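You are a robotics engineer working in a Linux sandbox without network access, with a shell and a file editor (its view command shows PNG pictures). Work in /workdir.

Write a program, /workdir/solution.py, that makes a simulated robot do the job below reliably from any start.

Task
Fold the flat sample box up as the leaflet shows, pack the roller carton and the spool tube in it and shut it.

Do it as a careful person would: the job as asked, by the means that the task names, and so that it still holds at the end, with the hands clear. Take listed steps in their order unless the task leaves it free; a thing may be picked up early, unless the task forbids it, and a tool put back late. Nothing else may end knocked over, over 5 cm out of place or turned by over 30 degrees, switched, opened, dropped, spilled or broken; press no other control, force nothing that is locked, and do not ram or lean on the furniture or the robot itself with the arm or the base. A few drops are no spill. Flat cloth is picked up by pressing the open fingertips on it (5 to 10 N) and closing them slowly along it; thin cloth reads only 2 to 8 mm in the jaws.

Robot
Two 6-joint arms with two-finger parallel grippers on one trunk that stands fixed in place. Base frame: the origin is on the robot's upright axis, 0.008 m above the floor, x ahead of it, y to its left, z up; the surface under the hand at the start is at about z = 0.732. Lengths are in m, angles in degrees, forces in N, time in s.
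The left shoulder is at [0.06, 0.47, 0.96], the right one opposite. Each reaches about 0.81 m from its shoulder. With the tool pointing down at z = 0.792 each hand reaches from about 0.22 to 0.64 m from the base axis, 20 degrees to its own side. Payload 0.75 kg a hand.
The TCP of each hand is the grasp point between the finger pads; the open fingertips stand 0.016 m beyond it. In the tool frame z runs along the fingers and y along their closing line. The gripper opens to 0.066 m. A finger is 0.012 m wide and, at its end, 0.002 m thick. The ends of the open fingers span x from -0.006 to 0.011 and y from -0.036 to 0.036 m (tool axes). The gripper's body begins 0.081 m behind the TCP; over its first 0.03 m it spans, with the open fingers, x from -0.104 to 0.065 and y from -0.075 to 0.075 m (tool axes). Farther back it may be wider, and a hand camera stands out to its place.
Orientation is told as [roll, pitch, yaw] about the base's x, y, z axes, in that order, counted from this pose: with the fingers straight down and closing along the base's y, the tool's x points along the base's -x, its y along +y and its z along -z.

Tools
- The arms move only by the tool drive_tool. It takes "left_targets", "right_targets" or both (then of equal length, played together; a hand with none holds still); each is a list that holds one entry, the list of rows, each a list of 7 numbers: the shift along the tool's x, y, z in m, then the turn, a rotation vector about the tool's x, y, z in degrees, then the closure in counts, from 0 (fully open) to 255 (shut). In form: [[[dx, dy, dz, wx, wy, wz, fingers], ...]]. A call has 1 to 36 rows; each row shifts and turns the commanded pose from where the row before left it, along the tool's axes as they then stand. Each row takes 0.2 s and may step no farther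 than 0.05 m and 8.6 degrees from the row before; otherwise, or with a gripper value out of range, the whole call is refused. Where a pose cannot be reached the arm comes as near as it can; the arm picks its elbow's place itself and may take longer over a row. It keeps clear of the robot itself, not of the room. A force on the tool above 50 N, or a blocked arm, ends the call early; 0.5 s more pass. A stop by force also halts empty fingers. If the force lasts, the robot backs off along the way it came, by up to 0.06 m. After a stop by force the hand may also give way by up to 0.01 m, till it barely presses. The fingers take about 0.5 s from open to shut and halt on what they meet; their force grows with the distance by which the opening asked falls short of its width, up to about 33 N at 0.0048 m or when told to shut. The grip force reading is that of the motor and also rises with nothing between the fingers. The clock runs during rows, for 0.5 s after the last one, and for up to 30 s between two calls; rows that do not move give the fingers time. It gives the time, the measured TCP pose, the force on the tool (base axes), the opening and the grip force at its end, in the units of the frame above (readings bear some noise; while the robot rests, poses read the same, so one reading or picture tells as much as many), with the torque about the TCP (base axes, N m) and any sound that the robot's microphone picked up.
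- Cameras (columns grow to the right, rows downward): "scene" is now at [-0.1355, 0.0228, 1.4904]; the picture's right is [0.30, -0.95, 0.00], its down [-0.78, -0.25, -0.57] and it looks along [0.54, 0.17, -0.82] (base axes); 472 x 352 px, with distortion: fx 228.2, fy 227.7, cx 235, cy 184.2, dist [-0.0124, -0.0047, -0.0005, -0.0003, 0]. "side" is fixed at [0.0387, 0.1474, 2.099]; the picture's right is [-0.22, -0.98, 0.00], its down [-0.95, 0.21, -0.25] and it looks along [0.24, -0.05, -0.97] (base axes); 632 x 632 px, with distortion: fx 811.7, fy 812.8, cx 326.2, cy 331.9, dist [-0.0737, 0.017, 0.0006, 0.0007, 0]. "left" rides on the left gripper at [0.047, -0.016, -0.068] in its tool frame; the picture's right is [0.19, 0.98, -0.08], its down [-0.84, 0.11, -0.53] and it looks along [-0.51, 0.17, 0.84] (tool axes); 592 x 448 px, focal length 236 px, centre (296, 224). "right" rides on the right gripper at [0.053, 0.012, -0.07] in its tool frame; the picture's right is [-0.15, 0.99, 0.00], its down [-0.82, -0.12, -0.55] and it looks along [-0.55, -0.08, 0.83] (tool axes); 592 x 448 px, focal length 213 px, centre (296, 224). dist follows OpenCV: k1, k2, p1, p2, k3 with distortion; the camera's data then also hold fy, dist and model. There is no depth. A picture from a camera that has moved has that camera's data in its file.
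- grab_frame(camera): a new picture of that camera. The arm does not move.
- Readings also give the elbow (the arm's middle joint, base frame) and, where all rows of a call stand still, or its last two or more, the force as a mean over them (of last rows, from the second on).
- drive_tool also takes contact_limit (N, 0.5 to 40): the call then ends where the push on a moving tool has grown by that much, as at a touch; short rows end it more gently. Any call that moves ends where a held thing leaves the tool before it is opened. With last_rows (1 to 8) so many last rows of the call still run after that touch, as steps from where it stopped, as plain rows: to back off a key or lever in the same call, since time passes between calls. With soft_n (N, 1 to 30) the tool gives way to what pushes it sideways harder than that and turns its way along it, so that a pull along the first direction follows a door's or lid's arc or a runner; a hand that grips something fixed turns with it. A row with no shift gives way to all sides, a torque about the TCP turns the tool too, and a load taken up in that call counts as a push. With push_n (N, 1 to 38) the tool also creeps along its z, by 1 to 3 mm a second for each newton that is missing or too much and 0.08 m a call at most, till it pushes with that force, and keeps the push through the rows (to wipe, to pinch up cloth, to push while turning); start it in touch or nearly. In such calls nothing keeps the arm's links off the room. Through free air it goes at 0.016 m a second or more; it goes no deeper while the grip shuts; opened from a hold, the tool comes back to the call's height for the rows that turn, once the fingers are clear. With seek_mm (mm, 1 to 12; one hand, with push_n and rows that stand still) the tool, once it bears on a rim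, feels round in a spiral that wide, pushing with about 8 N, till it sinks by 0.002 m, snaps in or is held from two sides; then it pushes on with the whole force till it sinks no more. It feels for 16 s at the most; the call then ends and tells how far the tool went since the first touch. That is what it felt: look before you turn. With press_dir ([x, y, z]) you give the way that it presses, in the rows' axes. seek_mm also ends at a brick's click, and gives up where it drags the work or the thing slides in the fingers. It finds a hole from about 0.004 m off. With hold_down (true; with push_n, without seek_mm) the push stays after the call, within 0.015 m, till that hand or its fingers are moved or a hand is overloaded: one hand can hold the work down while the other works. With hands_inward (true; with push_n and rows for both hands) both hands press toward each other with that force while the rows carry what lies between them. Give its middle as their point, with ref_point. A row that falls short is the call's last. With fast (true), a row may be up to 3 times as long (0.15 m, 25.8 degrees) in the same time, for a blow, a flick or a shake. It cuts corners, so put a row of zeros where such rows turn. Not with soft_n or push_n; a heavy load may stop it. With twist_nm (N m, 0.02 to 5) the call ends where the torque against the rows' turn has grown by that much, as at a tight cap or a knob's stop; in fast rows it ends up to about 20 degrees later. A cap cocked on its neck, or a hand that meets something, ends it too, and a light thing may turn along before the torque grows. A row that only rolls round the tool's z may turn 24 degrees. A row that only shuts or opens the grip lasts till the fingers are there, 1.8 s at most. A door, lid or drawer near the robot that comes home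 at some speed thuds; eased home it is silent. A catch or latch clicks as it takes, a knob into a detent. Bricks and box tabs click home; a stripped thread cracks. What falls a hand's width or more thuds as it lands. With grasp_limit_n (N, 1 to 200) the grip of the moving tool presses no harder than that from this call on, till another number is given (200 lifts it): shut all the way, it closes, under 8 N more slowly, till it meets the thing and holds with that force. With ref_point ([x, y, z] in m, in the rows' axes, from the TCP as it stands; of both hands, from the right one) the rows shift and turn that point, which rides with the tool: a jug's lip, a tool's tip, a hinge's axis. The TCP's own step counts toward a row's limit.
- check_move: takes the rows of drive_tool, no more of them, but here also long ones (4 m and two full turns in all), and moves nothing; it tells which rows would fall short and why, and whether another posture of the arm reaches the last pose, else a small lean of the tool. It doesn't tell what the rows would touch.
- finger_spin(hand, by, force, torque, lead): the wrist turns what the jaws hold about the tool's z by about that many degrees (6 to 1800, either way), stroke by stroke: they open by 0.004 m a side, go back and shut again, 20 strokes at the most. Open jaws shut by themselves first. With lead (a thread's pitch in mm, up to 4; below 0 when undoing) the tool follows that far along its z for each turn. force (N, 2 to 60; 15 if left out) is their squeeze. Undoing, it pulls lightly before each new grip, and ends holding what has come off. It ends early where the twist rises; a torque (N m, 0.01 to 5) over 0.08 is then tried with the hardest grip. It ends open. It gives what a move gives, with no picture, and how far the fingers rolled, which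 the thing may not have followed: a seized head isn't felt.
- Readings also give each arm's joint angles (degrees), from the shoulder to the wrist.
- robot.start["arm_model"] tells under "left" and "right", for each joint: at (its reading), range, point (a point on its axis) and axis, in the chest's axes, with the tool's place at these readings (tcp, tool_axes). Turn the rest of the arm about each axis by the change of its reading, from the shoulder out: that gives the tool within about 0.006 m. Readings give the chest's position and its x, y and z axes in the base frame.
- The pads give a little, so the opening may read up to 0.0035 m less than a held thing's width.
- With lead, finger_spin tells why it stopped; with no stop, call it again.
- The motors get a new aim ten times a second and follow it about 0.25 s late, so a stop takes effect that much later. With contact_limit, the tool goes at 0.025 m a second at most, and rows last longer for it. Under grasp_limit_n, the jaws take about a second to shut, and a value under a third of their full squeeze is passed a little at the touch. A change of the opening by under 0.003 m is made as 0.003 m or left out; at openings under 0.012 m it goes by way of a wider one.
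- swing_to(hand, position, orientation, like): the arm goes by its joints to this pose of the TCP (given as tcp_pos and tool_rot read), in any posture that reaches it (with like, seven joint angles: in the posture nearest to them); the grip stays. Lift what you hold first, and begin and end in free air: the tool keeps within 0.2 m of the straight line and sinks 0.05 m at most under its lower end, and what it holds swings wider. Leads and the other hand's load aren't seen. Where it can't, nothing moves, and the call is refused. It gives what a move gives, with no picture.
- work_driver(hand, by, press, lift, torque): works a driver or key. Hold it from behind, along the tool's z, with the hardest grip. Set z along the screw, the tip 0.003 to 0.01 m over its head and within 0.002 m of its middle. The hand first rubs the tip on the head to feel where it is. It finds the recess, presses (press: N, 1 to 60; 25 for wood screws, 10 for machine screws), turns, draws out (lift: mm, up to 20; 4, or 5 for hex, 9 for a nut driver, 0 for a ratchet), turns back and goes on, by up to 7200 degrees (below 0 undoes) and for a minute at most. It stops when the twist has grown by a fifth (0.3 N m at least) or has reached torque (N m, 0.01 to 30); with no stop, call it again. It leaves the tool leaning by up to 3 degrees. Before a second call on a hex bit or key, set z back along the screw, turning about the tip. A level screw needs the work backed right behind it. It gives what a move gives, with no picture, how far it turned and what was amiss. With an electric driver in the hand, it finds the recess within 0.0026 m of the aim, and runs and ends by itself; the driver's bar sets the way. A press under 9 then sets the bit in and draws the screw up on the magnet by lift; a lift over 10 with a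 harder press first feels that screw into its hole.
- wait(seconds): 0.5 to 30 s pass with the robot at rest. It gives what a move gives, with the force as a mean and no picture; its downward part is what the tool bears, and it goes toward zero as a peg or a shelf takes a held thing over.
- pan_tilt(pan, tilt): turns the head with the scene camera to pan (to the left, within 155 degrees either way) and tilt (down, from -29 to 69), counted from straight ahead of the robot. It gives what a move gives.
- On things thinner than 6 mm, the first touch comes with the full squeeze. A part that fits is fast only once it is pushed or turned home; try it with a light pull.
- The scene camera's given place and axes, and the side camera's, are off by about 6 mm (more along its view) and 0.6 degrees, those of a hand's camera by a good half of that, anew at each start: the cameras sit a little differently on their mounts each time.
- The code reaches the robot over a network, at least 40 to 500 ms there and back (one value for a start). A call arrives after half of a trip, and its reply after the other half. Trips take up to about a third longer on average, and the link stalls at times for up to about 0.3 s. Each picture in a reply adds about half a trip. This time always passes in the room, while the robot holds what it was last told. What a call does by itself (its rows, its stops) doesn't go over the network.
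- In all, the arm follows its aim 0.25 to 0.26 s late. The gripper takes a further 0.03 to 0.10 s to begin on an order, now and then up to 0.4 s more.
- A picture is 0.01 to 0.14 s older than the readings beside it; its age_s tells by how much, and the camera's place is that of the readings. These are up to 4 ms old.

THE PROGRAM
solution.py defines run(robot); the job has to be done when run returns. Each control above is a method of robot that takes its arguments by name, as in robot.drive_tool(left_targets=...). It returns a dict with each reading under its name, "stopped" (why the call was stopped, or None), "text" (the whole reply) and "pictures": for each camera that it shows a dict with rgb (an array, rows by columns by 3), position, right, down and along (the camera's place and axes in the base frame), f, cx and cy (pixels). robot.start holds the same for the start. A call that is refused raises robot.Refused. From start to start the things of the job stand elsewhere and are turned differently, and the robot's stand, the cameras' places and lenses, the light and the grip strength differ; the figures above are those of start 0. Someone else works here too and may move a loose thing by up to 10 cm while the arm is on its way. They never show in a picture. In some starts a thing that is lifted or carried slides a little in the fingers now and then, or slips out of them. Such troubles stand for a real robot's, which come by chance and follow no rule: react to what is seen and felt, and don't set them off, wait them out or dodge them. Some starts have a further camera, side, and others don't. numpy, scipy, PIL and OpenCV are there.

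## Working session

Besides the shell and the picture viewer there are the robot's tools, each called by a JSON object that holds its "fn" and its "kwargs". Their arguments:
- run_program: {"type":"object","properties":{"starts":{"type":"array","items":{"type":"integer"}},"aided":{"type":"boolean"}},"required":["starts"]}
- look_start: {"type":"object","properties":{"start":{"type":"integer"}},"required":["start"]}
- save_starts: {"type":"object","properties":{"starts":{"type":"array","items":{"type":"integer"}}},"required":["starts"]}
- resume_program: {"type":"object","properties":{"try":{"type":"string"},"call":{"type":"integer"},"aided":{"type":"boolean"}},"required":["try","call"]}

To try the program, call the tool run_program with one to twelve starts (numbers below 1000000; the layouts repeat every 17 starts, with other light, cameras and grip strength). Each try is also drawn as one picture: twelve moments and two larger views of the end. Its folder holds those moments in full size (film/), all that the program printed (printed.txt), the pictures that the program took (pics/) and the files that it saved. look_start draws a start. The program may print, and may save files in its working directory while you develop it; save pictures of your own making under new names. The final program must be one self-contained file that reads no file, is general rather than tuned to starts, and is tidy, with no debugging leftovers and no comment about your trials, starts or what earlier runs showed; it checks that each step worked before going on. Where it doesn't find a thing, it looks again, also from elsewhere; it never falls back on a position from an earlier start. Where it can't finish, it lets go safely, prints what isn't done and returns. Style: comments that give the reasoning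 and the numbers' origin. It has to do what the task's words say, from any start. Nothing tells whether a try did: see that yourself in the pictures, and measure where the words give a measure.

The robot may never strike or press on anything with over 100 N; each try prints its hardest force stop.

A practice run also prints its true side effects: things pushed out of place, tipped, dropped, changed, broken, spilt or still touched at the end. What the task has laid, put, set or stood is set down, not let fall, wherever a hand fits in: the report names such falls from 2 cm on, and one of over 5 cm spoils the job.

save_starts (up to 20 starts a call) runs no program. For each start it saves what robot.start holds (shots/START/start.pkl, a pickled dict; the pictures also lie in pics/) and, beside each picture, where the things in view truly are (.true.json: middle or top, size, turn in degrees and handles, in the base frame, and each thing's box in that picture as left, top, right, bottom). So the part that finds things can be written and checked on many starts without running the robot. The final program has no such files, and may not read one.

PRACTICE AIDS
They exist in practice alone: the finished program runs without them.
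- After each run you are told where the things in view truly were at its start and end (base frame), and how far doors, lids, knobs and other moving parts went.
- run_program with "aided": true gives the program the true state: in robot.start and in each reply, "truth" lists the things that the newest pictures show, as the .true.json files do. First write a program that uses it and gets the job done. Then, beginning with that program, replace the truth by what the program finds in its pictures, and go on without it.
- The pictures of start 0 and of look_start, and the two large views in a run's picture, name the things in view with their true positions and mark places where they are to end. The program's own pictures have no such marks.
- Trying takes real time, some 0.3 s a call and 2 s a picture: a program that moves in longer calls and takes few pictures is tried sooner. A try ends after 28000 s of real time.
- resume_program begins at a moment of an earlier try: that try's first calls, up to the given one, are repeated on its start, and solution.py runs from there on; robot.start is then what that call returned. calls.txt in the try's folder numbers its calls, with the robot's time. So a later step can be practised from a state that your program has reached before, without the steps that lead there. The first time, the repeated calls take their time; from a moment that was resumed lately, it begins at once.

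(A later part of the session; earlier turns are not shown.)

```bash
cd /workdir && cat src/b_vision.py src/c_motion.py
```

```text
# ---------------------------------------------------------------- pictures

class Picture:
    """One camera picture with its lens. The pose is the given one until it is corrected."""

    def __init__(self, camera, data):
        self.camera = camera
        self.rgb = cv2.GaussianBlur(data["rgb"].astype(np.float32), (0, 0), 0.8)
        self.size = np.array(self.rgb.shape[1::-1])
        self.focal = np.array([data["f"], data.get("fy", data["f"])])
        self.centre = np.array([data["cx"], data["cy"]]) - 0.5
        self.dist = np.array(data.get("dist", np.zeros(5)), float)
        u, _, v = np.linalg.svd(np.array([data["right"], data["down"], data["along"]]).T)
        self.given = (np.array(data["position"], float), u @ v)
        self.eye, self.axes = self.given
        red, blue = self.rgb[..., 0], self.rgb[..., 2]
        self.warmth = (red - blue) / (red + blue + 12)     # hardly changed by shade
        self.light = np.log(self.rgb.sum(-1) + 20)

    def project(self, points):
        d = (points - self.eye) @ self.axes
        xy = d[..., :2] / np.maximum(d[..., 2:], 1e-3)
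        if self.dist.any():
            k1, k2, p1, p2, k3 = self.dist
            x, y = xy[..., 0], xy[..., 1]
            r2 = np.minimum(x * x + y * y, 3.0)
            k = 1 + r2 * (k1 + r2 * (k2 + r2 * k3))
            xy = np.stack([x * k + 2 * p1 * x * y + p2 * (r2 + 2 * x * x),
                           y * k + p1 * (r2 + 2 * y * y) + 2 * p2 * x * y], -1)
        return xy * self.focal + self.centre

    def shows(self, points, margin=2):
        uv = self.project(points)
        ahead = (points - self.eye) @ self.axes[:, 2] > 0.015
        return ahead & (uv > margin).all(-1) & (uv < self.size - 1 - margin).all(-1)


def sample(image, uv):
    return map_coordinates(image, [uv[..., 1], uv[..., 0]], order=1, mode="nearest")


def card_hits(frames, eye, rays):
    """For each panel and ray, the multiple of the ray at which it meets the panel (or inf)."""
    hits = np.full((len(NAMES), len(rays)), np.inf)
    for number, name in enumerate(NAMES):
        R, t = frames[name]
        o, d = (eye - t) @ R, rays @ R
        k = -o[2] / np.where(abs(d[:, 2]) < 1e-9, 1e-9, d[:, 2])
        meets = (k > 0) & (panel_at(o[0] + k * d[:, 0], o[1] + k * d[:, 1]) == number)
        hits[number, meets] = k[meets]
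    return hits


def solid_hits(solids, eye, rays):
    """The multiple of each ray at which it first enters one of the (planes, margin) solids."""
    first = np.full(len(rays), np.inf)
    for planes, margin in solids:
        gap = planes[:, :3] @ eye + planes[:, 3] - margin
        if gap.max() < 0:
            continue                   # a camera's own bracket
        rate = rays @ planes[:, :3].T
        k = -gap / np.where(abs(rate) < 1e-12, 1e-12, rate)
        enter = np.where(rate < 0, k, 0).max(1)
        leave = np.where(rate >= 0, k, np.inf).min(1)
        first = np.where(enter < leave, np.minimum(first, enter), first)
    return first


DECK = solid(brick((-300, 170), (-600, 600), (790, 833)))     # seen in the head camera


# ---------------------------------------------------------------- the estimate

class Estimate:
    """One Kalman filter over all that the pictures can tell: the arms' errors, the cameras'
    mounts, the box's pose and its crease angles. The blank itself is the calibration target."""

    def __init__(self, start):
        # Spreads follow the robot's description: some degrees in the wrist, some mm in the rest.
        arm = np.r_[np.array([1, 1, 1, 2.5, 2.5, 2.5, 0.5, 0.7, 1.2, 1.2, 0.7]) * DEG,
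                    [6 * MM] * 3, [0.5 * DEG] * 2]
        blocks = {"box": [0.02, 0.02, 0.012, 1e-4, 1e-4, 5 * DEG], "creases": [1e-4] * len(CREASES)}
        for hand in HANDS:
            blocks[hand + " arm"] = arm
            blocks[hand + " rest"] = self.REST
            blocks[hand] = [3 * MM, 3 * MM, 7 * MM] + [0.4 * DEG] * 3
        for camera in ("scene", "side"):
            blocks[camera] = [6 * MM, 6 * MM, 12 * MM] + [0.7 * DEG] * 3
        ends = np.cumsum([len(b) for b in blocks.values()])
        self.at = {k: np.arange(e - len(b), e) for (k, b), e in zip(blocks.items(), ends)}
        self.at.update({c: self.at["creases"][i] for i, c in enumerate(CREASES)})
        self.x = np.zeros(ends[-1])
        self.P = np.diag(np.concatenate(list(blocks.values())) ** 2)
        self.card_warmth = {}
        self.joints, self.opening, self.mount = {}, {}, {}
        self.take_readings(start)
        for hand in HANDS:
            tip, R = forward(hand, self.joints[hand])[:2]
            eye, axes = Picture(hand, start["pictures"][hand]).given
            self.mount[hand] = ((eye - tip) @ R, R.T @ axes)

    # What the fitted arm model leaves unexplained at any one pose.
    REST = np.array([1.0 * MM] * 3 + [0.25 * DEG] * 3)

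    def take_readings(self, reply):
        for hand in HANDS:
            R = Rotation.from_euler("xyz", reply[hand + "_tool_rot"], degrees=True).as_matrix() @ DOWN
            self.move_arm(hand, inverse(hand, reply[hand + "_tcp_pos"] + TIP * R[:, 2], R))
            self.opening[hand] = reply[hand + "_gripper_width"]

    def move_arm(self, hand, q):
        """The unexplained rest belongs to a posture, so it fades as the joints turn."""
        keep = math.exp(-np.linalg.norm(wrap(q - self.joints.get(hand, q))) / (60 * DEG))
        i = self.at[hand + " rest"]
        self.x[i] *= keep
        self.P[i] *= keep
        self.P[:, i] *= keep
        self.P[i, i] += (1 - keep ** 2) * self.REST ** 2
        self.joints[hand] = q

    def hand_pose(self, hand, q=None, slopes=False):
        """Where the fingertips truly are at these joint readings."""
        q = self.joints[hand] if q is None else q
        a, rest = self.x[self.at[hand + " arm"]], self.x[self.at[hand + " rest"]]
        load = weight_torques(hand, q)
        true = q + a[:6] + np.r_[0, a[6:11]] * load
        tip, R = forward(hand, true)[:2]
        lean, arm = rot([a[14], a[15], 0]), tip - SHOULDER[hand]
        pose = (SHOULDER[hand] + lean @ arm + a[11:14] + rest[:3], rot(rest[3:]) @ lean @ R)
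        if not slopes:
            return pose
        J, A = jacobian(hand, true), np.zeros((6, len(self.x)))
        A[:, self.at[hand + " arm"]] = np.c_[J, (J * load)[:, 1:], np.eye(6)[:, :3],
                                             np.r_[np.cross(EX, arm), EX], np.r_[np.cross(EY, arm), EY]]
        A[:, self.at[hand + " rest"]] = np.eye(6)
        return (*pose, A)

    def joints_for(self, hand, tip, R):
        """The joint readings at which the fingertips truly have this pose."""
        aim, axes = np.array(tip, float), R
        for _ in range(3):
            p, Q = self.hand_pose(hand, inverse(hand, aim, axes))
            aim, axes = aim + np.clip(tip - p, -0.03, 0.03), R @ Q.T @ axes
        return inverse(hand, aim, axes)

    def place_camera(self, pic):
        """Corrects the picture's pose; returns that pose's slopes by the state."""
        A = np.zeros((6, len(self.x)))
        eye, axes = pic.given
        if pic.camera in HANDS:
            tip, R, A = self.hand_pose(pic.camera, slopes=True)
            offset, turn = self.mount[pic.camera]
            eye, axes = tip + R @ offset, R @ turn
            A[:3] += np.cross(A[3:].T, eye - tip).T
        i = self.at[pic.camera]
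        pic.eye, pic.axes = eye + axes @ self.x[i[:3]], axes @ rot(self.x[i[3:]])
        A[:3, i[:3]] = A[3:, i[3:]] = axes
        return A

    def box_pose(self):
        b = self.x[self.at["box"]]
        return b[:3], rot([b[3], b[4], 0]) @ rz(b[5])

    def angles(self):
        return dict(zip(CREASES, self.x[self.at["creases"]]))

    def angle(self, crease):
        return self.x[self.at[crease]] / DEG

    def doubt(self, crease):
        return math.sqrt(self.P[self.at[crease], self.at[crease]]) / DEG

    def frames(self):
        return folded(self.angles(), *self.box_pose())

    def reset(self, i, value, spread):
        self.x[i] = value
        self.P[i] = 0
        self.P[:, i] = 0
        self.P[i, i] = np.square(spread)

    def expect(self, crease, degrees, spread):
        self.reset(self.at[crease], degrees * DEG, spread * DEG)

    def loosen_box(self, mm, degrees):
        i = self.at["box"][[0, 1, 5]]
        self.P[i, i] += np.square([mm * MM, mm * MM, degrees * DEG])

    def robot_solids(self, camera):
        solids = [(DECK, 0.01)]
        for hand in HANDS:
            tip, R = self.hand_pose(hand)
            margin = 1.5 * MM if hand == camera else 6 * MM
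            solids += [(solid(tip + part @ R.T), margin) for part in hand_parts(self.opening[hand])]
            points = forward(hand, self.joints[hand])[3]
            cube = brick(*[(-40, 40)] * 3)
            solids += [(solid(np.vstack([points[k] + cube, points[k + 1] + cube])), 0) for k in (1, 2)]
        return solids

    def outline(self, pic, frames, which):
        """The chosen edge samples as this camera sees them: place, way along and way out.
        Where the cut face is turned to the camera, the outline is the card's far rim."""
        R = np.array([frames[n][0] for n in NAMES])[EDGE_PANEL[which]]
        t = np.array([frames[n][1] for n in NAMES])[EDGE_PANEL[which]]
        p = t + np.einsum("nij,nj->ni", R, EDGE_POINT[which])
        out, face = np.einsum("nij,nj->ni", R, EDGE_NORMAL[which]), R[:, :, 2]
        view = pic.eye - p
        rim = -np.sign((view * face).sum(1) * (view * out).sum(1))
        p = p + rim[:, None] * face * CARD / 2
        along = np.cross(face, out)
        across = unit(np.cross(along, pic.eye - p) + 1e-12)
        across *= np.where((across * out).sum(1) < 0, -1, 1)[:, None]
        return p, along, across

    def visible_edges(self, pic, frames, solids, which):
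        """Those of the edge samples that are in plain view, and whether card lies behind them."""
        bend = np.array([frames[c][0][:, 2] @ frames[PANELS[c][0]][0][:, 2] for c in CREASES] + [0])
        which = which[bend[EDGE_CREASE[which]] < math.cos(35 * DEG)]
        p, _, across = self.outline(pic, frames, which)
        rays = p - pic.eye
        far = np.linalg.norm(rays, axis=1)
        beside = across * (3 * far / pic.focal[0])[:, None]
        seen = pic.shows(p, 4)
        for shift in (-beside, beside):
            hits = card_hits(frames, pic.eye, rays + shift)
            hits[EDGE_PANEL[which], np.arange(len(which))] = np.inf
            seen &= hits.min(0) > 1 - (5 * MM + 6 * far / pic.focal[0]) / far
            seen &= solid_hits(solids, pic.eye, rays + shift) > 1
        on_card = np.isfinite(hits.min(0))
        return which[seen], on_card[seen]

    def card_mask(self, pic):
        """1 on card, 0 elsewhere. The bench is 0.19 to 0.38 less warm than the card under any
        light, the black hands and the white leaflet lie between, the yellow carton far above."""
        card = self.card_warmth.get(pic.camera)
        low, high = (0.085, 0.5) if card is None else (card - 0.12, card + 0.22)
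        return np.clip(np.minimum(pic.warmth - low, high - pic.warmth) / 0.06 + 0.5, 0, 1)

    def edge_strength(self, pic, mask, uv, normal, steps, on_card):
        """How much like the expected edge the picture is, at these steps along each normal."""
        at = uv[:, None] + steps[None, :, None] * normal[:, None]

        def across(image, pixels):
            return sample(image, at - pixels * normal[:, None]), sample(image, at + pixels * normal[:, None])
        inside, outside = across(mask, 2.0)
        warm = np.subtract(*across(pic.rgb[..., 0] - 0.8 * pic.rgb[..., 2], 1.0))
        shade = np.subtract(*across(pic.light, 1.0))
        free = inside * (1 - 0.8 * outside) * np.maximum(warm, 0) / 25
        return np.where(on_card[:, None], inside * outside * abs(shade) / 0.1, free)

    def fit(self, pic):
        """Draws the model's edges onto those of the picture. The measurements are trusted more
        from round to round, and each is sought only as far off as the estimate is unsure."""
        x0, information = self.x.copy(), np.linalg.inv(self.P)
        P, mask = self.P, self.card_mask(pic)
        for turn, slack in enumerate((40, 20, 10, 5, 2, 0, 0)):
            A = self.place_camera(pic)
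            frames = self.frames()
            if turn in (0, 2, 4):
                which, on_card = self.visible_edges(pic, frames, self.robot_solids(pic.camera),
                                                    np.arange(len(EDGE_PANEL)))
                if len(which) < 10:
                    self.x = x0
                    return 0.0
            p, along, across = self.outline(pic, frames, which)
            uv = pic.project(p)
            slope = np.stack([(pic.project(p + 1e-5 * e) - uv) / 1e-5 for e in np.eye(3)], -1)
            normal = unit(np.einsum("nij,nj->ni", slope, along)[:, ::-1] * [1, -1] + 1e-9)
            normal *= np.sign(np.einsum("ni,nij,nj->n", normal, slope, across))[:, None]
            g = np.einsum("ni,nij->nj", normal, slope)
            J = -np.c_[g, np.cross(p - pic.eye, g)] @ A
            J[:, self.at["box"]] = np.c_[g, np.cross(p - frames["bottom"][1], g)]
            for k, crease in enumerate(CREASES):
                (R, t), (_, at, out, _) = frames[crease], PANELS[crease]
                J[:, self.at[crease]] = (np.cross(p - t - R @ at, g) @ R @ np.cross(out, EZ)
                                         * HANGS[EDGE_PANEL[which], k])
            own = np.hypot(0.5, 0.4 * MM * np.linalg.norm(g, axis=1)) * np.where(on_card, 1.6, 1)
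            unsure = np.minimum(np.sqrt(((J @ P) * J).sum(1) + 4 * own ** 2), 25)
            steps = np.arange(-1, 1.001, 1 / 50) * max(2.5 * unsure.max(), 8)
            strength = self.edge_strength(pic, mask, uv, normal, steps, on_card)
            peak = (strength >= np.roll(strength, 1, 1)) & (strength > np.roll(strength, -1, 1))
            score = np.minimum(strength, 1) * peak * np.exp(-0.5 * (steps / (1.5 * unsure[:, None])) ** 2)
            best = score[:, 1:-1].argmax(1) + 1
            a, b, c = (strength[np.arange(len(best)), best + k] for k in (-1, 0, 1))
            miss = steps[best] + (steps[1] - steps[0]) * np.clip(
                0.5 * (a - c) / np.minimum(a - 2 * b + c, -1e-6), -1, 1)
            found = (b > 0.35) & (abs(miss) < 3 * unsure)
            trust = found * np.minimum(b, 1) / ((2.5 * own) ** 2 + slack ** 2)
            change = np.zeros(len(x0))
            for shrink in (1, 0.6, 0.35):
                scale = np.maximum(shrink * unsure, 1.5 * own)
                w = trust / (1 + ((miss - J @ change) / scale) ** 2) ** 2
                P = np.linalg.inv(information + (J.T * w) @ J)
                change = P @ (J.T @ (w * miss) + information @ (x0 - self.x))
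            self.x = self.x + change
        agree = found & (abs(miss - J @ change) < 3 * own)
        self.P = (P + P.T) / 2
        self.place_camera(pic)
        self.agreed = (which, agree, on_card)
        free = agree & ~on_card
        if free.sum() > 40 and pic.camera not in self.card_warmth:
            self.card_warmth[pic.camera] = float(np.median(sample(pic.warmth, (uv - 4 * normal)[free])))
        return agree[~on_card].mean() if (~on_card).sum() > 10 else agree.mean()

    def fit_fingers(self, pic):
        """The open fingers' outline in their own camera tells how that sits on its bracket."""
        i = self.at[pic.camera]
        offset, turn = self.mount[pic.camera]
        share = np.linspace(0.12, 0.88, 8)[:, None]
        ends = [finger_end(side, self.opening[pic.camera]) for side in (1, -1)]
        rims = [(e[a] + share * (e[b] - e[a]), e[b] - e[a], e.mean(0))
                for e in ends for a, b in ((0, 2), (0, 4), (3, 7))]
        p, along, middle = (np.vstack([np.broadcast_to(r[k], (8, 3)) for r in rims]) for k in range(3))

        def seen(m, points):
            pic.eye, pic.axes = offset + turn @ m[:3], turn @ rot(m[3:])
            return pic.project(points)
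        uv = seen(self.x[i], p)
        normal = unit((seen(self.x[i], p + 0.01 * along) - uv)[:, ::-1] * [1, -1])
        normal *= np.sign(((uv - seen(self.x[i], middle)) * normal).sum(1))[:, None]
        red = np.log(pic.rgb[..., 0] + 10)

        def step_up(at, n):
            return sample(red, at + 1.5 * n) - sample(red, at - 1.5 * n)
        # The bracket may be 10 mm off, which is many pixels this near: search before fitting.
        tries = np.random.default_rng(0).multivariate_normal(self.x[i], 1.5 * self.P[np.ix_(i, i)], 3000)
        m = max(tries, key=lambda m: np.clip(step_up(seen(m, p), 2 * normal), 0, 0.5).sum())
        for reach in (6, 3, 2):
            uv, steps = seen(m, p), np.arange(-reach, reach, 0.1)
            rise = step_up(uv[:, None] + steps[:, None] * normal[:, None], normal[:, None])
            rise *= sample(pic.rgb[..., 0], uv[:, None] + steps[:, None] * normal[:, None]) + 10
            miss = steps[rise.argmax(1)]
            w = (rise.max(1) > 25) / (1 + (2 * miss / reach) ** 2) ** 2 / 1.5 ** 2
            J = np.zeros((len(p), len(self.x)))
            J[:, i] = np.array([((seen(m + 1e-5 * e, p) - uv) * normal).sum(1) / 1e-5 for e in np.eye(6)]).T
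            P = np.linalg.inv(np.linalg.inv(self.P) + (J.T * w) @ J)
            x = self.x + P @ J.T @ (w * (miss + J[:, i] @ (m - self.x[i])))
            m = x[i]
        good = ((rise.max(1) > 25) & (abs(miss) < 1.2)).reshape(2, -1).mean(1).min() > 0.6
        if good:
            self.x, self.P = x, (P + P.T) / 2
        self.place_camera(pic)
        return good

    def attach(self, pic):
        """A hand's picture carries that arm's newest reading in its camera's place."""
        if pic.camera in HANDS:
            offset, turn = self.mount[pic.camera]
            R = pic.given[1] @ turn.T
            self.move_arm(pic.camera, inverse(pic.camera, pic.given[0] - R @ offset, R))
        self.place_camera(pic)


# ---------------------------------------------------------------- moving

OPEN, SHUT = 0.066, 0.0


class Pose:
    """Where a hand's fingertips are to be, their opening (None: as before), and the force in N
    with which they are to bear on what they touch."""

    def __init__(self, tip, axes, opening=None, push=(0, 0, 0)):
        self.tip, self.axes = np.array(tip, float), axes
        self.opening, self.push = opening, np.array(push, float)

    def but(self, shift=(0, 0, 0), opening=None, push=(0, 0, 0)):
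        return Pose(self.tip + shift, self.axes, self.opening if opening is None else opening, push)

    def toward(self, other, share):
        return Pose(self.tip + share * (other.tip - self.tip),
                    self.axes @ rot(share * rotvec(self.axes.T @ other.axes)),
                    self.opening + share * (other.opening - self.opening),
                    self.push + share * (other.push - self.push))


class Arm:
    """Turns wanted joint angles into commands. A joint with friction stays behind its command
    by a fixed angle, on the side that it came from, so the command is given that much lead."""

    # From readings against commands: the droop and the friction both grow with a joint's load.
    DROOP = np.array([0, 0.87, 0.35, 0.3, 0.3, 0]) * DEG
    LAG = np.array([0.06, 0, 0, 0.1, 0.22, 0.12]) * DEG
    LAG_BY_LOAD = np.array([0, 0.55, 0.35, 0, 0, 0]) * DEG
    STIFFNESS = np.array([130, 450, 400, 40, 100, 20.0])          # N m a radian, from pressing

    def __init__(self, hand, q, pose):
        self.hand, self.aim, self.wanted, self.command = hand, pose, q, q
        self.way, self.sag = np.zeros(6), np.zeros(6)

    def row(self, q, pose):
        """The drive row that leads to these joint readings."""
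        step = wrap(q - self.wanted)
        self.way = np.clip(self.way + step / (0.1 * DEG), -1, 1)
        self.sag *= math.exp(-np.linalg.norm(step) / (200 * DEG))
        press = jacobian(self.hand, q)[:3].T @ pose.push / self.STIFFNESS
        load = weight_torques(self.hand, q)
        p0, R0 = forward(self.hand, self.command)[:2]
        self.aim, self.wanted = pose, q
        self.command = (q - self.DROOP * load - self.sag + press
                        + (self.LAG + self.LAG_BY_LOAD * abs(load)) * self.way)
        p1, R1 = forward(self.hand, self.command)[:2]
        shift = (p1 - TIP * R1[:, 2]) - (p0 - TIP * R0[:, 2])
        counts = round(255 * (1 - min(max(pose.opening / OPEN, 0), 1)))
        return [*map(float, shift @ R0), *map(float, rotvec(R0.T @ R1) / DEG), counts]


class Rig:
    """The robot together with the estimate: moves in true coordinates and takes pictures."""

    def __init__(self, robot):
        self.robot, self.reply = robot, robot.start
        self.est = Estimate(robot.start)
        self.arms = {h: Arm(h, self.est.joints[h], Pose(*self.est.hand_pose(h), OPEN)) for h in HANDS}

    def call(self, tool, **arguments):
        reply = getattr(self.robot, tool)(**arguments)
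        if "left_tcp_pos" in reply:
            self.reply = reply
            self.est.take_readings(reply)
        return reply

    def aim(self, hand):
        return self.arms[hand].aim

    def tip(self, hand):
        return self.est.hand_pose(hand)[0]

    def swing(self, hand, pose):
        """Goes by the joints, which also makes the commanded pose known exactly."""
        arm = self.arms[hand]
        q = self.est.joints_for(hand, pose.tip, pose.axes)
        tip, R = forward(hand, q)[:2]
        s = 1 if hand == "right" else -1
        like = np.array([s * q[0], q[1], 0, q[2], s * q[3], q[4], s * q[5]]) / DEG + [0, -11.3, 0, 11.3, 0, 0, 0]
        self.call("swing_to", hand=hand, position=(tip - TIP * R[:, 2]).tolist(), like=like.tolist(),
                  orientation=Rotation.from_matrix(R @ DOWN).as_euler("xyz", degrees=True).tolist())
        arm.way = np.sign(wrap(q - arm.wanted))
        arm.aim, arm.wanted, arm.command = pose.but(opening=arm.aim.opening), q, q

    def move(self, speed=0.1, rest=0, **paths):
        """Leads each named hand through its poses (one, or a list), the hands in step, at this
        speed in m/s; then rests for so many rows."""
        options = {k: paths.pop(k) for k in list(paths) if k not in HANDS}
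        paths = {h: p if isinstance(p, list) else [p] for h, p in paths.items()}
        steps = {h: [] for h in paths}
        now = {h: self.aim(h) for h in paths}
        for k in range(max(map(len, paths.values()))):
            goal = {h: p[min(k, len(p) - 1)] for h, p in paths.items()}
            goal = {h: Pose(g.tip, g.axes, now[h].opening if g.opening is None else g.opening, g.push)
                    for h, g in goal.items()}
            count = math.ceil(max(max(np.linalg.norm(goal[h].tip - now[h].tip) / (0.2 * speed),
                                      np.linalg.norm(rotvec(now[h].axes.T @ goal[h].axes))
                                      / min(5.5 * DEG, speed * 2), 0.5) for h in paths))
            for h in paths:
                steps[h] += [now[h].toward(goal[h], (i + 1) / count) for i in range(count)]
            now = goal
        steps = {h: s + s[-1:] * rest for h, s in steps.items()}
        total = len(next(iter(steps.values())))
        for first in range(0, total, 36):
            rows = {h + "_targets": [[self.arms[h].row(self.est.joints_for(h, p.tip, p.axes), p)
                                      for p in s[first:first + 36]]] for h, s in steps.items()}
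            reply = self.call("drive_tool", **rows, **options)
            if reply["stopped"]:
                for h in paths:
                    arm = self.arms[h]
                    arm.wanted = arm.command = self.est.joints[h]
                    arm.aim = Pose(*self.est.hand_pose(h), arm.aim.opening)
                return False
        return True

    def settle(self, *hands, within=1.0 * MM, tries=3):
        """In free air: takes out what the readings show to be left between aim and hand."""
        for _ in range(tries):
            off = [h for h in hands if np.linalg.norm(self.tip(h) - self.aim(h).tip) > within]
            if not off:
                break
            for h in off:
                arm, q = self.arms[h], self.est.joints[h]
                arm.sag += np.clip(0.6 * wrap(q - arm.wanted), -DEG, DEG)
                arm.wanted = q
            self.move(rest=1, **{h: self.aim(h) for h in off})

    def picture(self, camera):
        pic = Picture(camera, self.call("grab_frame", camera=camera)["pictures"][camera])
        self.est.attach(pic)
        return pic
```

```bash
cd /workdir && cat dev/dbg.py dev/e4.py mk.sh o.sh show.py lib.py
```

```text
def overlay(est, pic, text='', scale=1):
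    im = np.clip(255 * (pic.rgb[..., ::-1] / 255) ** 0.75, 0, 255).astype(np.uint8).copy()
    which, agree, on_card = getattr(est, 'agreed', (np.zeros(0, int), [], []))
    uv = pic.project(est.outline(pic, est.frames(), which)[0])
    if pic.camera not in HANDS:
        c = pic.project(est.box_pose()[0] + [0, 0, .03]); r = 0.3 * pic.focal[0] / np.linalg.norm(pic.eye - est.box_pose()[0]); k = 296 / r
        im = cv2.warpAffine(im, np.array([[k, 0, 296 - k * c[0]], [0, k, 224 - k * c[1]]]), (592, 448), flags=cv2.INTER_CUBIC); uv = (uv - c) * k + [296, 224]
    for q, a, c in zip(uv, agree, on_card):
        cv2.circle(im, tuple(np.round(q * 4).astype(int)), 4, ((255, 255, 0) if c else (0, 255, 0)) if a else ((255, 0, 255) if c else (0, 0, 255)), -1, cv2.LINE_AA, 2)
    if pic.camera in HANDS: im = im[::-1, ::-1].copy()
    cv2.putText(im, text, (4, 18), 0, 0.6, (0, 255, 255), 2)
    return im


import pickle, os, sys, traceback
class Dev:
    log = []; calls = 0; out = None; n = 0; keys = None
def say(*a):
    if Dev.out is None: Dev.out = open('out.txt', 'w')
    print(*a, file=Dev.out, flush=True)
def f1(v, k=1): return '[' + ' '.join('%.1f' % (x * k) for x in v) + ']'
SHORT = {'left side': 'side+', 'right side': 'side-', 'left front ear': 'front ear+', 'right front ear': 'front ear-', 'left back ear': 'back ear+', 'right back ear': 'back ear-', 'front wall': 'front', 'wall top': 'top', 'inner wall': 'inner', 'back wall': 'back', 'lid': 'lid', 'lid flap': 'flap', 'left lid wing': 'wing+', 'right lid wing': 'wing-'}
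def true_angles(r): return {SHORT[t['name'][16:]]: t['now'] for t in r.get('truth', []) if 'now' in t}
def truth_line(r):
    b = [t for t in r.get('truth', []) if t['name'] == 'flat sample box']
    a = ' '.join('%s=%.0f' % (k.replace('ront ear', 'e').replace('ack ear', 'e'), v) for k, v in sorted(true_angles(r).items()) if abs(v) >= 1)
    return ('box %s %.0f t%.0f ' % (f1(b[0]['centre'], 1000).replace('.0', ''), (b[0]['yaw'] + 360) % 360 - 180, b[0]['tilt']) if b else '') + a
if 'Rig' in globals():
    _call = Rig.call
    def call(self, tool, **kw):
        r = _call(self, tool, **kw); Dev.calls += 1
        Dev.log.append((Dev.calls, tool, {h: (a.command.copy(), a.wanted.copy(), a.way.copy()) for h, a in self.arms.items()}, r, pickle.dumps(self.est.__dict__) if tool == 'grab_frame' else None))
        if tool in ('drive_tool', 'swing_to', 'wait'):
            s = '%d %s t%.0f' % (Dev.calls, tool[:2], r['t'])
            for h in HANDS:
                if h + '_targets' in kw or kw.get('hand') == h:
                    o, R = self.est.box_pose()
                    s += ' %s b%s e%s F%s w%.1f' % (h[0].upper(), f1((self.tip(h) - o) @ R, 1000), f1((self.tip(h) - self.aim(h).tip) @ R, 1000), f1(r.get(h + '_mean force', r[h + '_force']) @ R), r[h + '_gripper_width'] * 1000)
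            ex = {k: v for k, v in r.items() if v and not k.startswith(('left_', 'right_', 'left joints', 'right joints', 'chest', 'head')) and k not in ('t', 'text', 'truth', 'pictures')}
            tl = truth_line(r)
            say(s, tl if tl != Dev.keys else '', ex or ''); Dev.keys = tl
        return r
    Rig.call = call
    _fit = Estimate.fit
    def fit(self, pic, *a, **k):
        f = _fit(self, pic, *a, **k)
        if Dev.calls:
            b = self.x[self.at['box']]
            say('   fit', pic.camera, '%.2f' % f, f1(b[:3], 1000), '%.1f' % (b[5] / DEG), ' '.join('%s=%.0f' % (c.replace('ront ear', 'e').replace('ack ear', 'e'), self.angle(c)) for c in sorted(CREASES) if abs(self.angle(c)) > 1))
            cv2.imwrite('o%03d_%s.jpg' % (Dev.calls, pic.camera), overlay(self, pic, '%d %s' % (Dev.calls, pic.camera)))
        return f
    Estimate.fit = fit
def pack(o):
    if type(o).__name__ in CLASSES: return ('@', type(o).__name__, pack({k: v for k, v in o.__dict__.items() if k != 'robot'}))
    if isinstance(o, dict): return {k: pack(v) for k, v in o.items()}
    if isinstance(o, list): return [pack(v) for v in o]
    return o
def unpack(o):
    if isinstance(o, tuple) and len(o) == 3 and isinstance(o[0], str) and o[0] == '@':
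        x = object.__new__(globals()[o[1]]); x.__dict__.update(unpack(o[2])); return x
    if isinstance(o, dict): return {k: unpack(v) for k, v in o.items()}
    if isinstance(o, list): return [unpack(v) for v in o]
    return o
CLASSES = ('Rig', 'Arm', 'Pose', 'Estimate', 'Item', 'Bench')
def key_of(r): return '%s_%s' % ('_'.join('%.3f' % v for v in r['left_tcp_pos'] + r['right_tcp_pos']), r['t'])
def checkpoint(rig, name):
    r = rig.call('wait', seconds=0.5)
    os.makedirs('/workdir/ck', exist_ok=True)
    pickle.dump((np.array(r['left_tcp_pos'] + r['right_tcp_pos'] + [r['t'] / 1000]), Dev.calls, name, pack(rig)), open('/workdir/ck/%s_%d.pkl' % (os.path.basename(os.getcwd()), Dev.calls), 'wb'))
    say('CHECKPOINT', name, os.path.basename(os.getcwd()), Dev.calls)
def restore(robot):
    import glob
    r = robot.start
    if r['t'] == 0: return Rig(robot), None
    k = np.array(r['left_tcp_pos'] + r['right_tcp_pos'] + [r['t'] / 1000])
    best = min((pickle.load(open(f, 'rb')) for f in sorted(glob.glob('/workdir/ck/*.pkl'))[::-1]), key=lambda c: np.linalg.norm(c[0] - k))
    rig = unpack(best[3]); rig.robot = robot; Dev.calls = best[1]; say('restored', best[1], best[2], np.linalg.norm(best[0] - k))
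    return rig, best[2]
def snap(rig, *cams):
    for c in cams:
        pic = rig.picture(c); rig.est.agreed = (np.zeros(0, int), [], [])
        cv2.imwrite('o%03d_%s.jpg' % (Dev.calls, c), overlay(rig.est, pic, '%d %s' % (Dev.calls, c)))
def run(robot):
    rig, at = restore(robot)
    try: experiment(rig, at)
    except Exception: say(traceback.format_exc()); print('EXC')
    finally: pickle.dump(Dev.log, open('log.pkl', 'wb'))
def tool(yaw=0, lean=0, toward=0):
    """fingers lean by `lean` deg toward azimuth `toward`; yaw as in tool_rot"""
    return rot(lean * DEG * np.array([math.sin(toward * DEG), -math.cos(toward * DEG), 0])) @ rz(yaw * DEG) @ DOWN
def park(h): return Pose([0.33, 0.36 if h == 'left' else -0.36, 0.95], tool())
def calibrate(rig):
    est = rig.est
    b = [t for t in rig.robot.start['truth'] if t['name'] == 'flat sample box'][0]
    est.x[est.at['box']] = [*b['centre'], 0, 0, wrap((b['yaw'] - 180) * DEG)]
    for h in HANDS: rig.swing(h, park(h))
    est.fit(rig.picture('scene')); est.fit(rig.picture('side'))
    for h, s in (('right', -1), ('left', 1)):
        done = False
        for p, R in (([0.38, 0.05 * s, 0.93], tool(-30 * s)), ([0.43, 0.0, 0.83], tool(-80 * s, 25, -70 * s)), ([0.40, 0.0, 0.84], tool(20 * s, 45, -60 * s)), ([0.42, 0.1 * s, 0.86], tool(-120 * s, 20, -90 * s)), ([0.33, 0.02 * s, 0.85], tool(30 * s, 0))):
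            rig.move(0.15, rest=2, **{h: Pose(p, R)}); pic = rig.picture(h)
            if not done: done = est.fit_fingers(pic); say('fingers', done, f1(est.x[est.at[h]][:3], 1000))
            est.fit(pic)
        say('mount', f1(est.x[est.at[h]][:3], 1000))
        rig.move(0.2, **{h: park(h)})
def at_box(rig, p, R, opening=None, finger=0, push=(0, 0, 0)):
    o, B = rig.est.box_pose(); R = B @ R
    return Pose(o + B @ (np.array(p) * MM) - R @ [3.4 * MM, finger * (opening or 0) / 2, 0], R, opening, B @ np.array(push, float))
def look(rig, *cams):
    for c in cams: rig.est.fit(rig.picture(c))
def experiment(rig, at):
    est = rig.est
    if at == 'cal':
        for h in HANDS: rig.arms[h].sag[:] = 0
        o, B = est.box_pose()
        P = at_box(rig, [0, -60, 1.5], tool(90), OPEN)
        rig.move(right=[P.but([0, 0, .05]), P.but([0, 0, .012])])
        rig.move(0.03, right=[P, P.but(push=[0, 0, -8])], rest=1)
        d = np.r_[[0.38, 0] - o[:2], 0]
        rig.move(0.06, right=P.but(d, push=[0, 0, -8]), rest=1)
        rig.move(right=[P.but(d + [0, 0, .01]), P.but(d + [0, 0, .12])], rest=2)
        est.x[est.at['box'][:3]] += d; est.loosen_box(15, 4); look(rig, 'scene', 'right')
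        checkpoint(rig, 'placed')
    if at == 'placed':
        P = Pose([0.332 - .003, 0.272, 0.7545], tool(-32), 0.05)
        rig.move(left=[P.but([0, 0, .06]), P], rest=1); rig.move(left=P.but(opening=0), rest=5, grasp_limit_n=8)
        Q = Pose([0.30, 0.42, 0.7545], tool(-32), 0)
        rig.move(left=[P.but([0, 0, .04], 0), Q.but([0, 0, .04]), Q], rest=1); rig.move(left=Q.but(opening=.05), rest=2, grasp_limit_n=200); rig.move(left=[Q.but([0, 0, .08], .05), park('left')])
        checkpoint(rig, 'clear')
    H = at_box(rig, [0, -20, 1.5], tool(90, 35, 90), OPEN)
    rig.move(right=H.but([0, 0, .012]), rest=2)
    rig.move(0.03, right=[H, H.but(push=[0, 0, -12])], rest=1)
    T = tool(0, 55, -90)
    def S(y, z, **k): return at_box(rig, [0, y, z], T, OPEN, 1, **k)
    rig.move(left=[S(185, 60), S(185, 10)], rest=2); est.loosen_box(1, .3); look(rig, 'left', 'right')
    rig.move(0.03, left=[S(183, -1), S(183, -1, push=[0, 0, -2])], rest=1)
    rig.move(0.02, left=[S(174, -1, push=[0, 0, -2]), S(174, -1, push=[0, -3, -1])], rest=1); snap(rig, 'left')
    def arc(a, r=95): return S(74 + r * math.cos(a * DEG), r * math.sin(a * DEG))
    for a in (2, 4, 8): rig.move(0.02, left=arc(a), rest=1)
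    snap(rig, 'left')
    now = 8
    for top, back in ((30, 5), (60, 20), (90, 40), (115, 55)):
        rig.move(0.06, left=[arc(a, 85) for a in np.linspace(now, top, 6)], rest=1); snap(rig, 'scene')
        rig.move(0.06, left=[arc(a, 85) for a in np.linspace(top, back, 5)], rest=1); now = back
    snap(rig, 'left', 'right', 'side')
    for t in (5, 20, 30): rig.call('wait', seconds=t)
#!/bin/bash
cd /workdir; cat src/*.py dev/dbg.py dev/$1.py > solution.py; python3 -m py_compile solution.py
#!/bin/bash
cd /workdir; cat $(ls -d runs/${1}* | tail -1)/out.txt | cut -c1-${2:-260}
import sys,glob,cv2
from util import sheet
d=sorted(glob.glob('/workdir/runs/'+(sys.argv[1] if len(sys.argv)>1 and sys.argv[1]!='-' else '')+'*'))[-1]
fs=sorted(glob.glob(d+'/o*.jpg'))
if len(sys.argv)>2:
    sel=[]
    for a in sys.argv[2:]:
        lo,hi=(list(map(int,a.split('-')))*2)[:2]; sel+=[f for f in fs if lo<=int(f.split('/o')[-1].split('_')[0])<=hi]
    fs=sel
n=len(fs); print(d,n); sheet([cv2.imread(f) for f in fs],'/workdir/v/a.png',*((n,592) if n<3 else (2,592) if n==4 else (3,480) if n<=9 else (4,400)))
import glob,pickle,sys,json,time
from util import truth,start,sheet,gam
for f in sorted(glob.glob('/workdir/src/*.py'))+['/workdir/dev/dbg.py']: exec(compile(open(f).read(),f,'exec'))
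np.set_printoptions(suppress=True,precision=1,linewidth=200)
```

View /workdir/v/a.png

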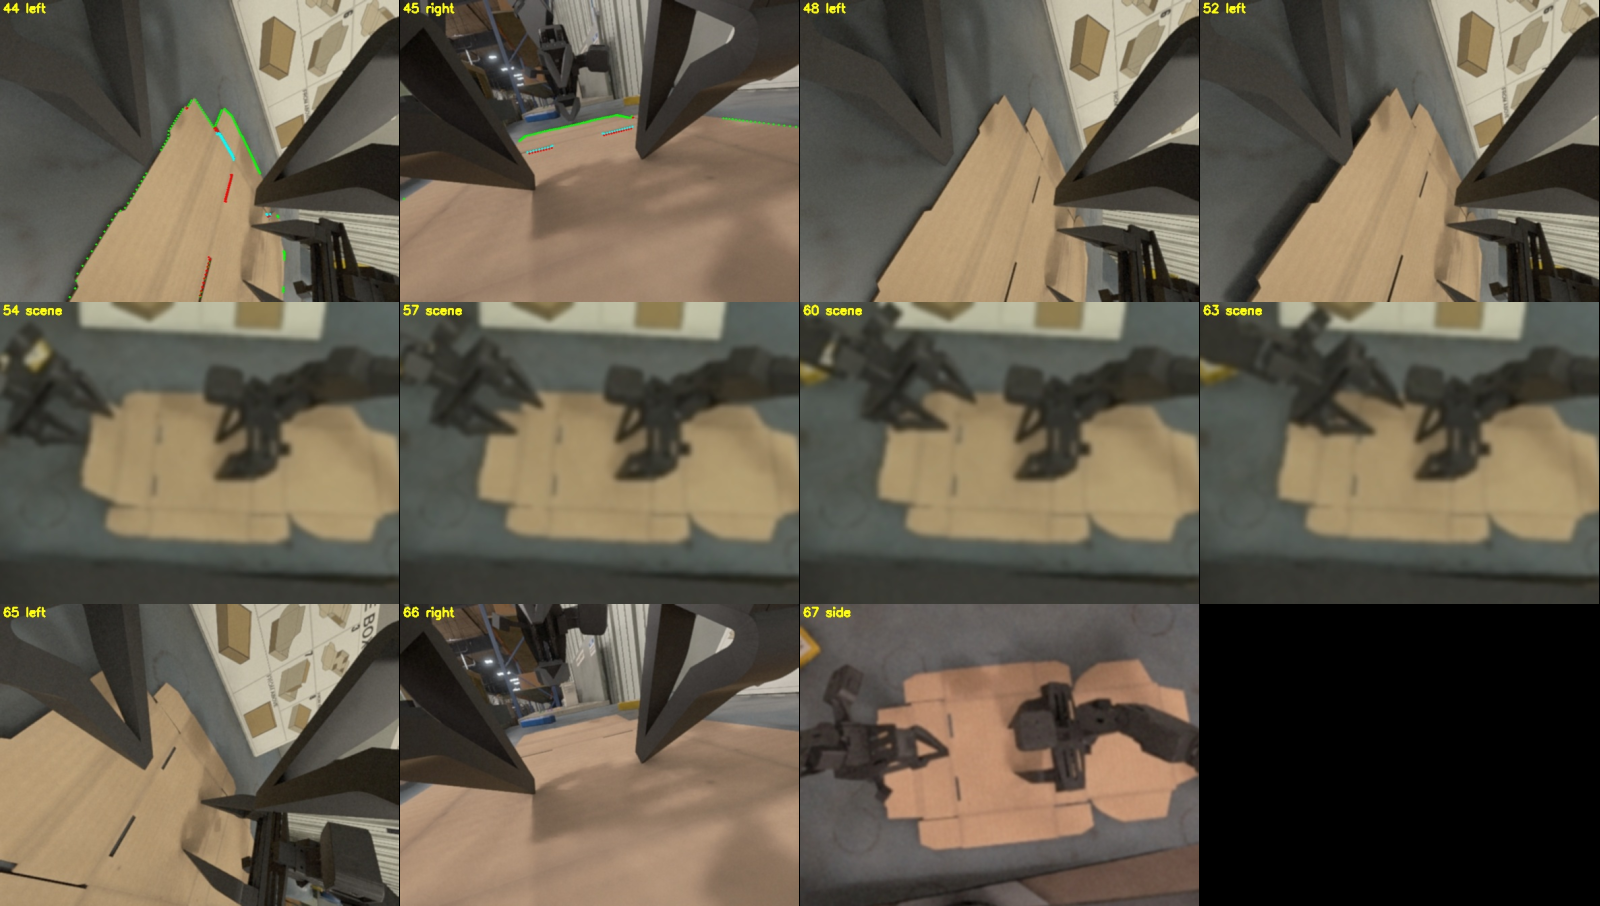

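```bash
cd /workdir && ./o.sh | tail -32; ls v | head -50; cat runs/007_start15/printed.txt | head -20
```

```text
restored 34 placed 0.0004123105625617678
35 dr t81 L b[-54.1 275.5 5.5] e[0.8 0.2 1.0] F[0.2 -0.6 1.8] w49.9 box [395 0 751] 2 t0  
36 dr t85 L b[-55.0 274.5 4.9] e[-0.0 -0.9 0.4] F[0.4 -0.5 3.1] w23.8  
37 dr t88 L b[-78.4 424.9 5.1] e[0.6 0.6 0.7] F[-2.7 1.5 9.5] w23.8  
38 dr t91 L b[-78.4 424.5 5.1] e[0.6 0.2 0.7] F[0.9 -0.3 0.7] w49.9  
39 dr t94 L b[-49.3 361.8 199.0] e[1.7 -1.5 -1.0] F[-1.2 1.1 -0.6] w49.9  
40 wa t95  
CHECKPOINT clear 007_start15 40
41 dr t97 R b[-0.5 -18.3 16.2] e[-0.5 -1.1 0.8] F[0.8 0.2 1.0] w65.9  
42 dr t99 R b[0.1 -16.8 5.6] e[0.1 0.4 2.2] F[-1.5 -2.0 11.6] w65.9 box [396 1 751] 2 t0  
43 dr t103 L b[3.3 166.6 35.8] e[-0.1 0.5 -1.3] F[-1.7 0.6 1.3] w64.7 box [397 1 751] 2 t0  
   fit left 0.73 [393.2 -0.9 750.1] 1.8 
   fit right 0.82 [393.0 -1.1 750.3] 1.8 
46 dr t105 L b[2.5 165.4 27.2] e[-0.9 1.3 1.1] F[-3.3 2.5 6.4] w64.4  
47 dr t107 L b[3.8 165.0 26.8] e[0.4 9.9 0.8] F[-10.8 16.7 16.1] w64.0  
49 dr t108 L b[4.3 156.0 28.8] e[0.9 6.0 -1.6] F[-1.8 3.7 -3.3] w65.1  
50 dr t110 L b[5.4 155.5 31.7] e[2.0 5.7 -2.0] F[1.0 1.9 -3.9] w65.1 box [398 0 751] 2 t0 front=1 
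51 dr t111 L b[6.4 154.7 38.6] e[3.0 5.5 -1.6] F[2.5 0.7 -4.0] w65.1 box [399 0 751] 2 t0 front=4 inner=2 top=2 
53 dr t113 L b[12.7 141.3 66.4] e[9.3 12.6 -3.1] F[-0.5 6.9 -0.6] w65.1 box [403 -4 751] 1 t0 front=11 inner=12 top=12 
55 dr t115 L b[12.4 151.1 33.5] e[9.0 11.4 -0.9] F[0.3 4.6 2.1] w65.1 box [403 -4 751] 1 t0 inner=2 top=2 
56 dr t118 L b[1.8 97.9 101.5] e[-1.6 0.3 0.9] F[0.4 0.7 -2.5] w64.7 box [404 -4 751] 1 t0 front=2 inner=-1 top=6 
58 dr t121 L b[2.6 134.6 57.7] e[-0.8 -0.4 1.6] F[-1.6 -0.2 1.3] w64.7  
59 dr t124 L b[3.2 54.7 112.5] e[-0.2 -0.3 0.4] F[-2.8 2.3 0.4] w64.7  
61 dr t127 L b[3.4 119.5 83.1] e[-0.0 -0.7 1.4] F[0.3 -0.8 1.4] w64.7  
62 dr t130 L b[1.9 17.5 104.9] e[-1.5 -1.6 0.8] F[-1.9 2.1 1.1] w64.7  
64 dr t133 L b[2.3 102.1 96.9] e[-1.1 -1.7 0.2] F[1.7 -1.1 -0.7] w64.7  
68 wa t140  
69 wa t160  
70 wa t191 box [403 -4 751] 1 t0 front=2 inner=-1 top=6 
a.png
leaf.png
rect11.png
rect15.png
rect7.png
rect9.png
rect_a.png
rect_l0.png
rect_l6.png
rect_r0.png
scenes.png
sides.png
```

View /workdir/start0/pics/000_side.png

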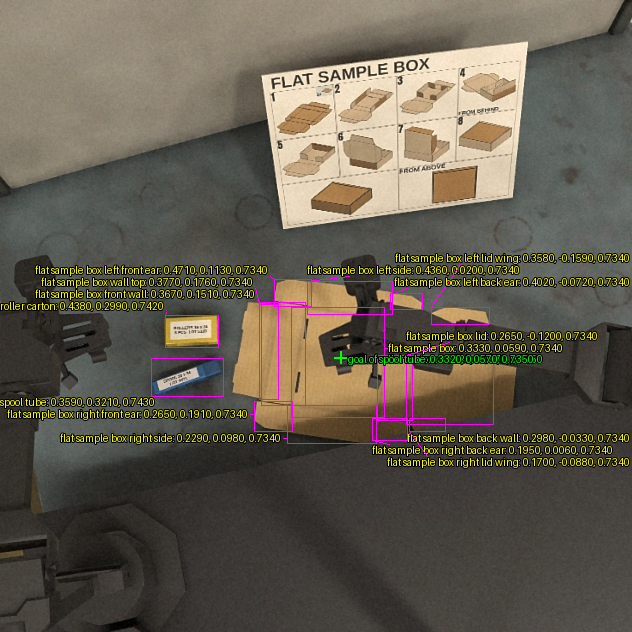

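View /workdir/v/leaf.png

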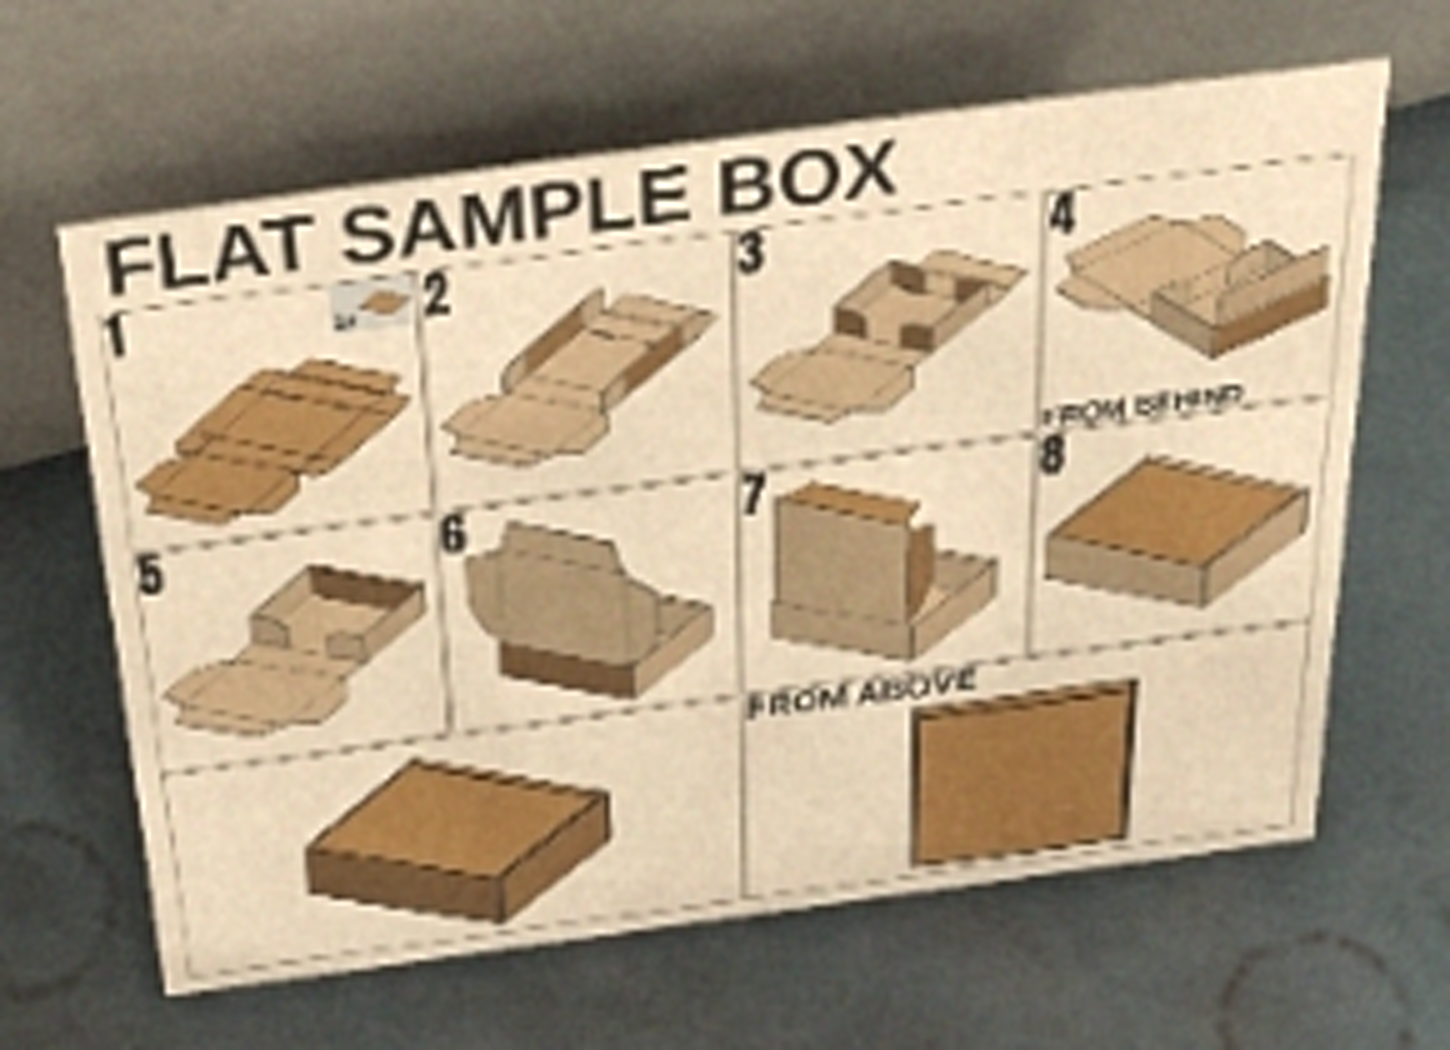

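```bash
cd /workdir && python3 -c "
import json
t=json.load(open('shots/15/pics/000_side.true.json'))
for x in (t if isinstance(t,list) else t.get('things',t)): print(json.dumps(x)[:420])
" | head -8; ls shots/15 shots/15/pics; ls runs
```

```text
{"name": "flat sample box", "centre": [0.48, 0.018, 0.751], "size": [0.173, 0.148, 0.003], "yaw": -177.0, "tilt": 0, "foot_top_z": [0.749, 0.752], "box": [349, 277, 436, 371]}
{"name": "roller carton", "centre": [0.578, 0.303, 0.759], "size": [0.09, 0.046, 0.02], "yaw": -54.0, "tilt": 0, "foot_top_z": [0.749, 0.769], "box": [223, 264, 272, 304]}
{"name": "flat sample box inside", "top": [0.48, 0.016, 0.752], "size": [0.146, 0.111], "yaw": -177.0}
{"name": "spool tube", "centre": [0.332, 0.272, 0.76], "size": [0.12, 0.024, 0.022], "yaw": -32.0, "tilt": 0, "foot_top_z": [0.749, 0.771], "box": [250, 377, 291, 438]}
{"name": "flat sample box right side", "centre": [0.369, 0.012, 0.751], "moves": "turns", "axis": [-0.05, 1.0, 0.0], "pivot": [0.394, 0.013, 0.751], "now": 0.0, "shut_open": [90.0, 0.0], "box": [363, 361, 439, 394]}
{"name": "flat sample box right back ear", "centre": [0.375, -0.086, 0.751], "handles": [[0.38, -0.106, 0.751]], "moves": "turns", "axis": [-1.0, -0.05, 0.0], "pivot": [0.372, -0.059, 0.751], "now": 0.0, "shut_open": [90.0, 0.0], "box": [434, 361, 454, 383]}
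{"name": "flat sample box right front ear", "centre": [0.364, 0.112, 0.751], "handles": [[0.368, 0.135, 0.751]], "moves": "turns", "axis": [1.0, 0.05, 0.0], "pivot": [0.365, 0.082, 0.751], "now": -0.0, "shut_open": [90.0, 0.0], "box": [334, 372, 367, 396]}
{"name": "flat sample box back wall", "centre": [0.485, -0.081, 0.751], "moves": "turns", "axis": [-1.0, -0.05, 0.0], "pivot": [0.484, -0.056, 0.751], "now": -0.0, "shut_open": [90.0, 0.0], "box": [421, 275, 453, 360]}
shots/15:
pics
start.pkl

shots/15/pics:
000_left.json
000_left.png
000_left.true.json
000_right.json
000_right.png
000_right.true.json
000_scene.json
000_scene.png
000_scene.true.json
000_side.json
000_side.png
000_side.true.json
002_start16
003_start14
003_start16
005_start15
006_start15
007_start15
```

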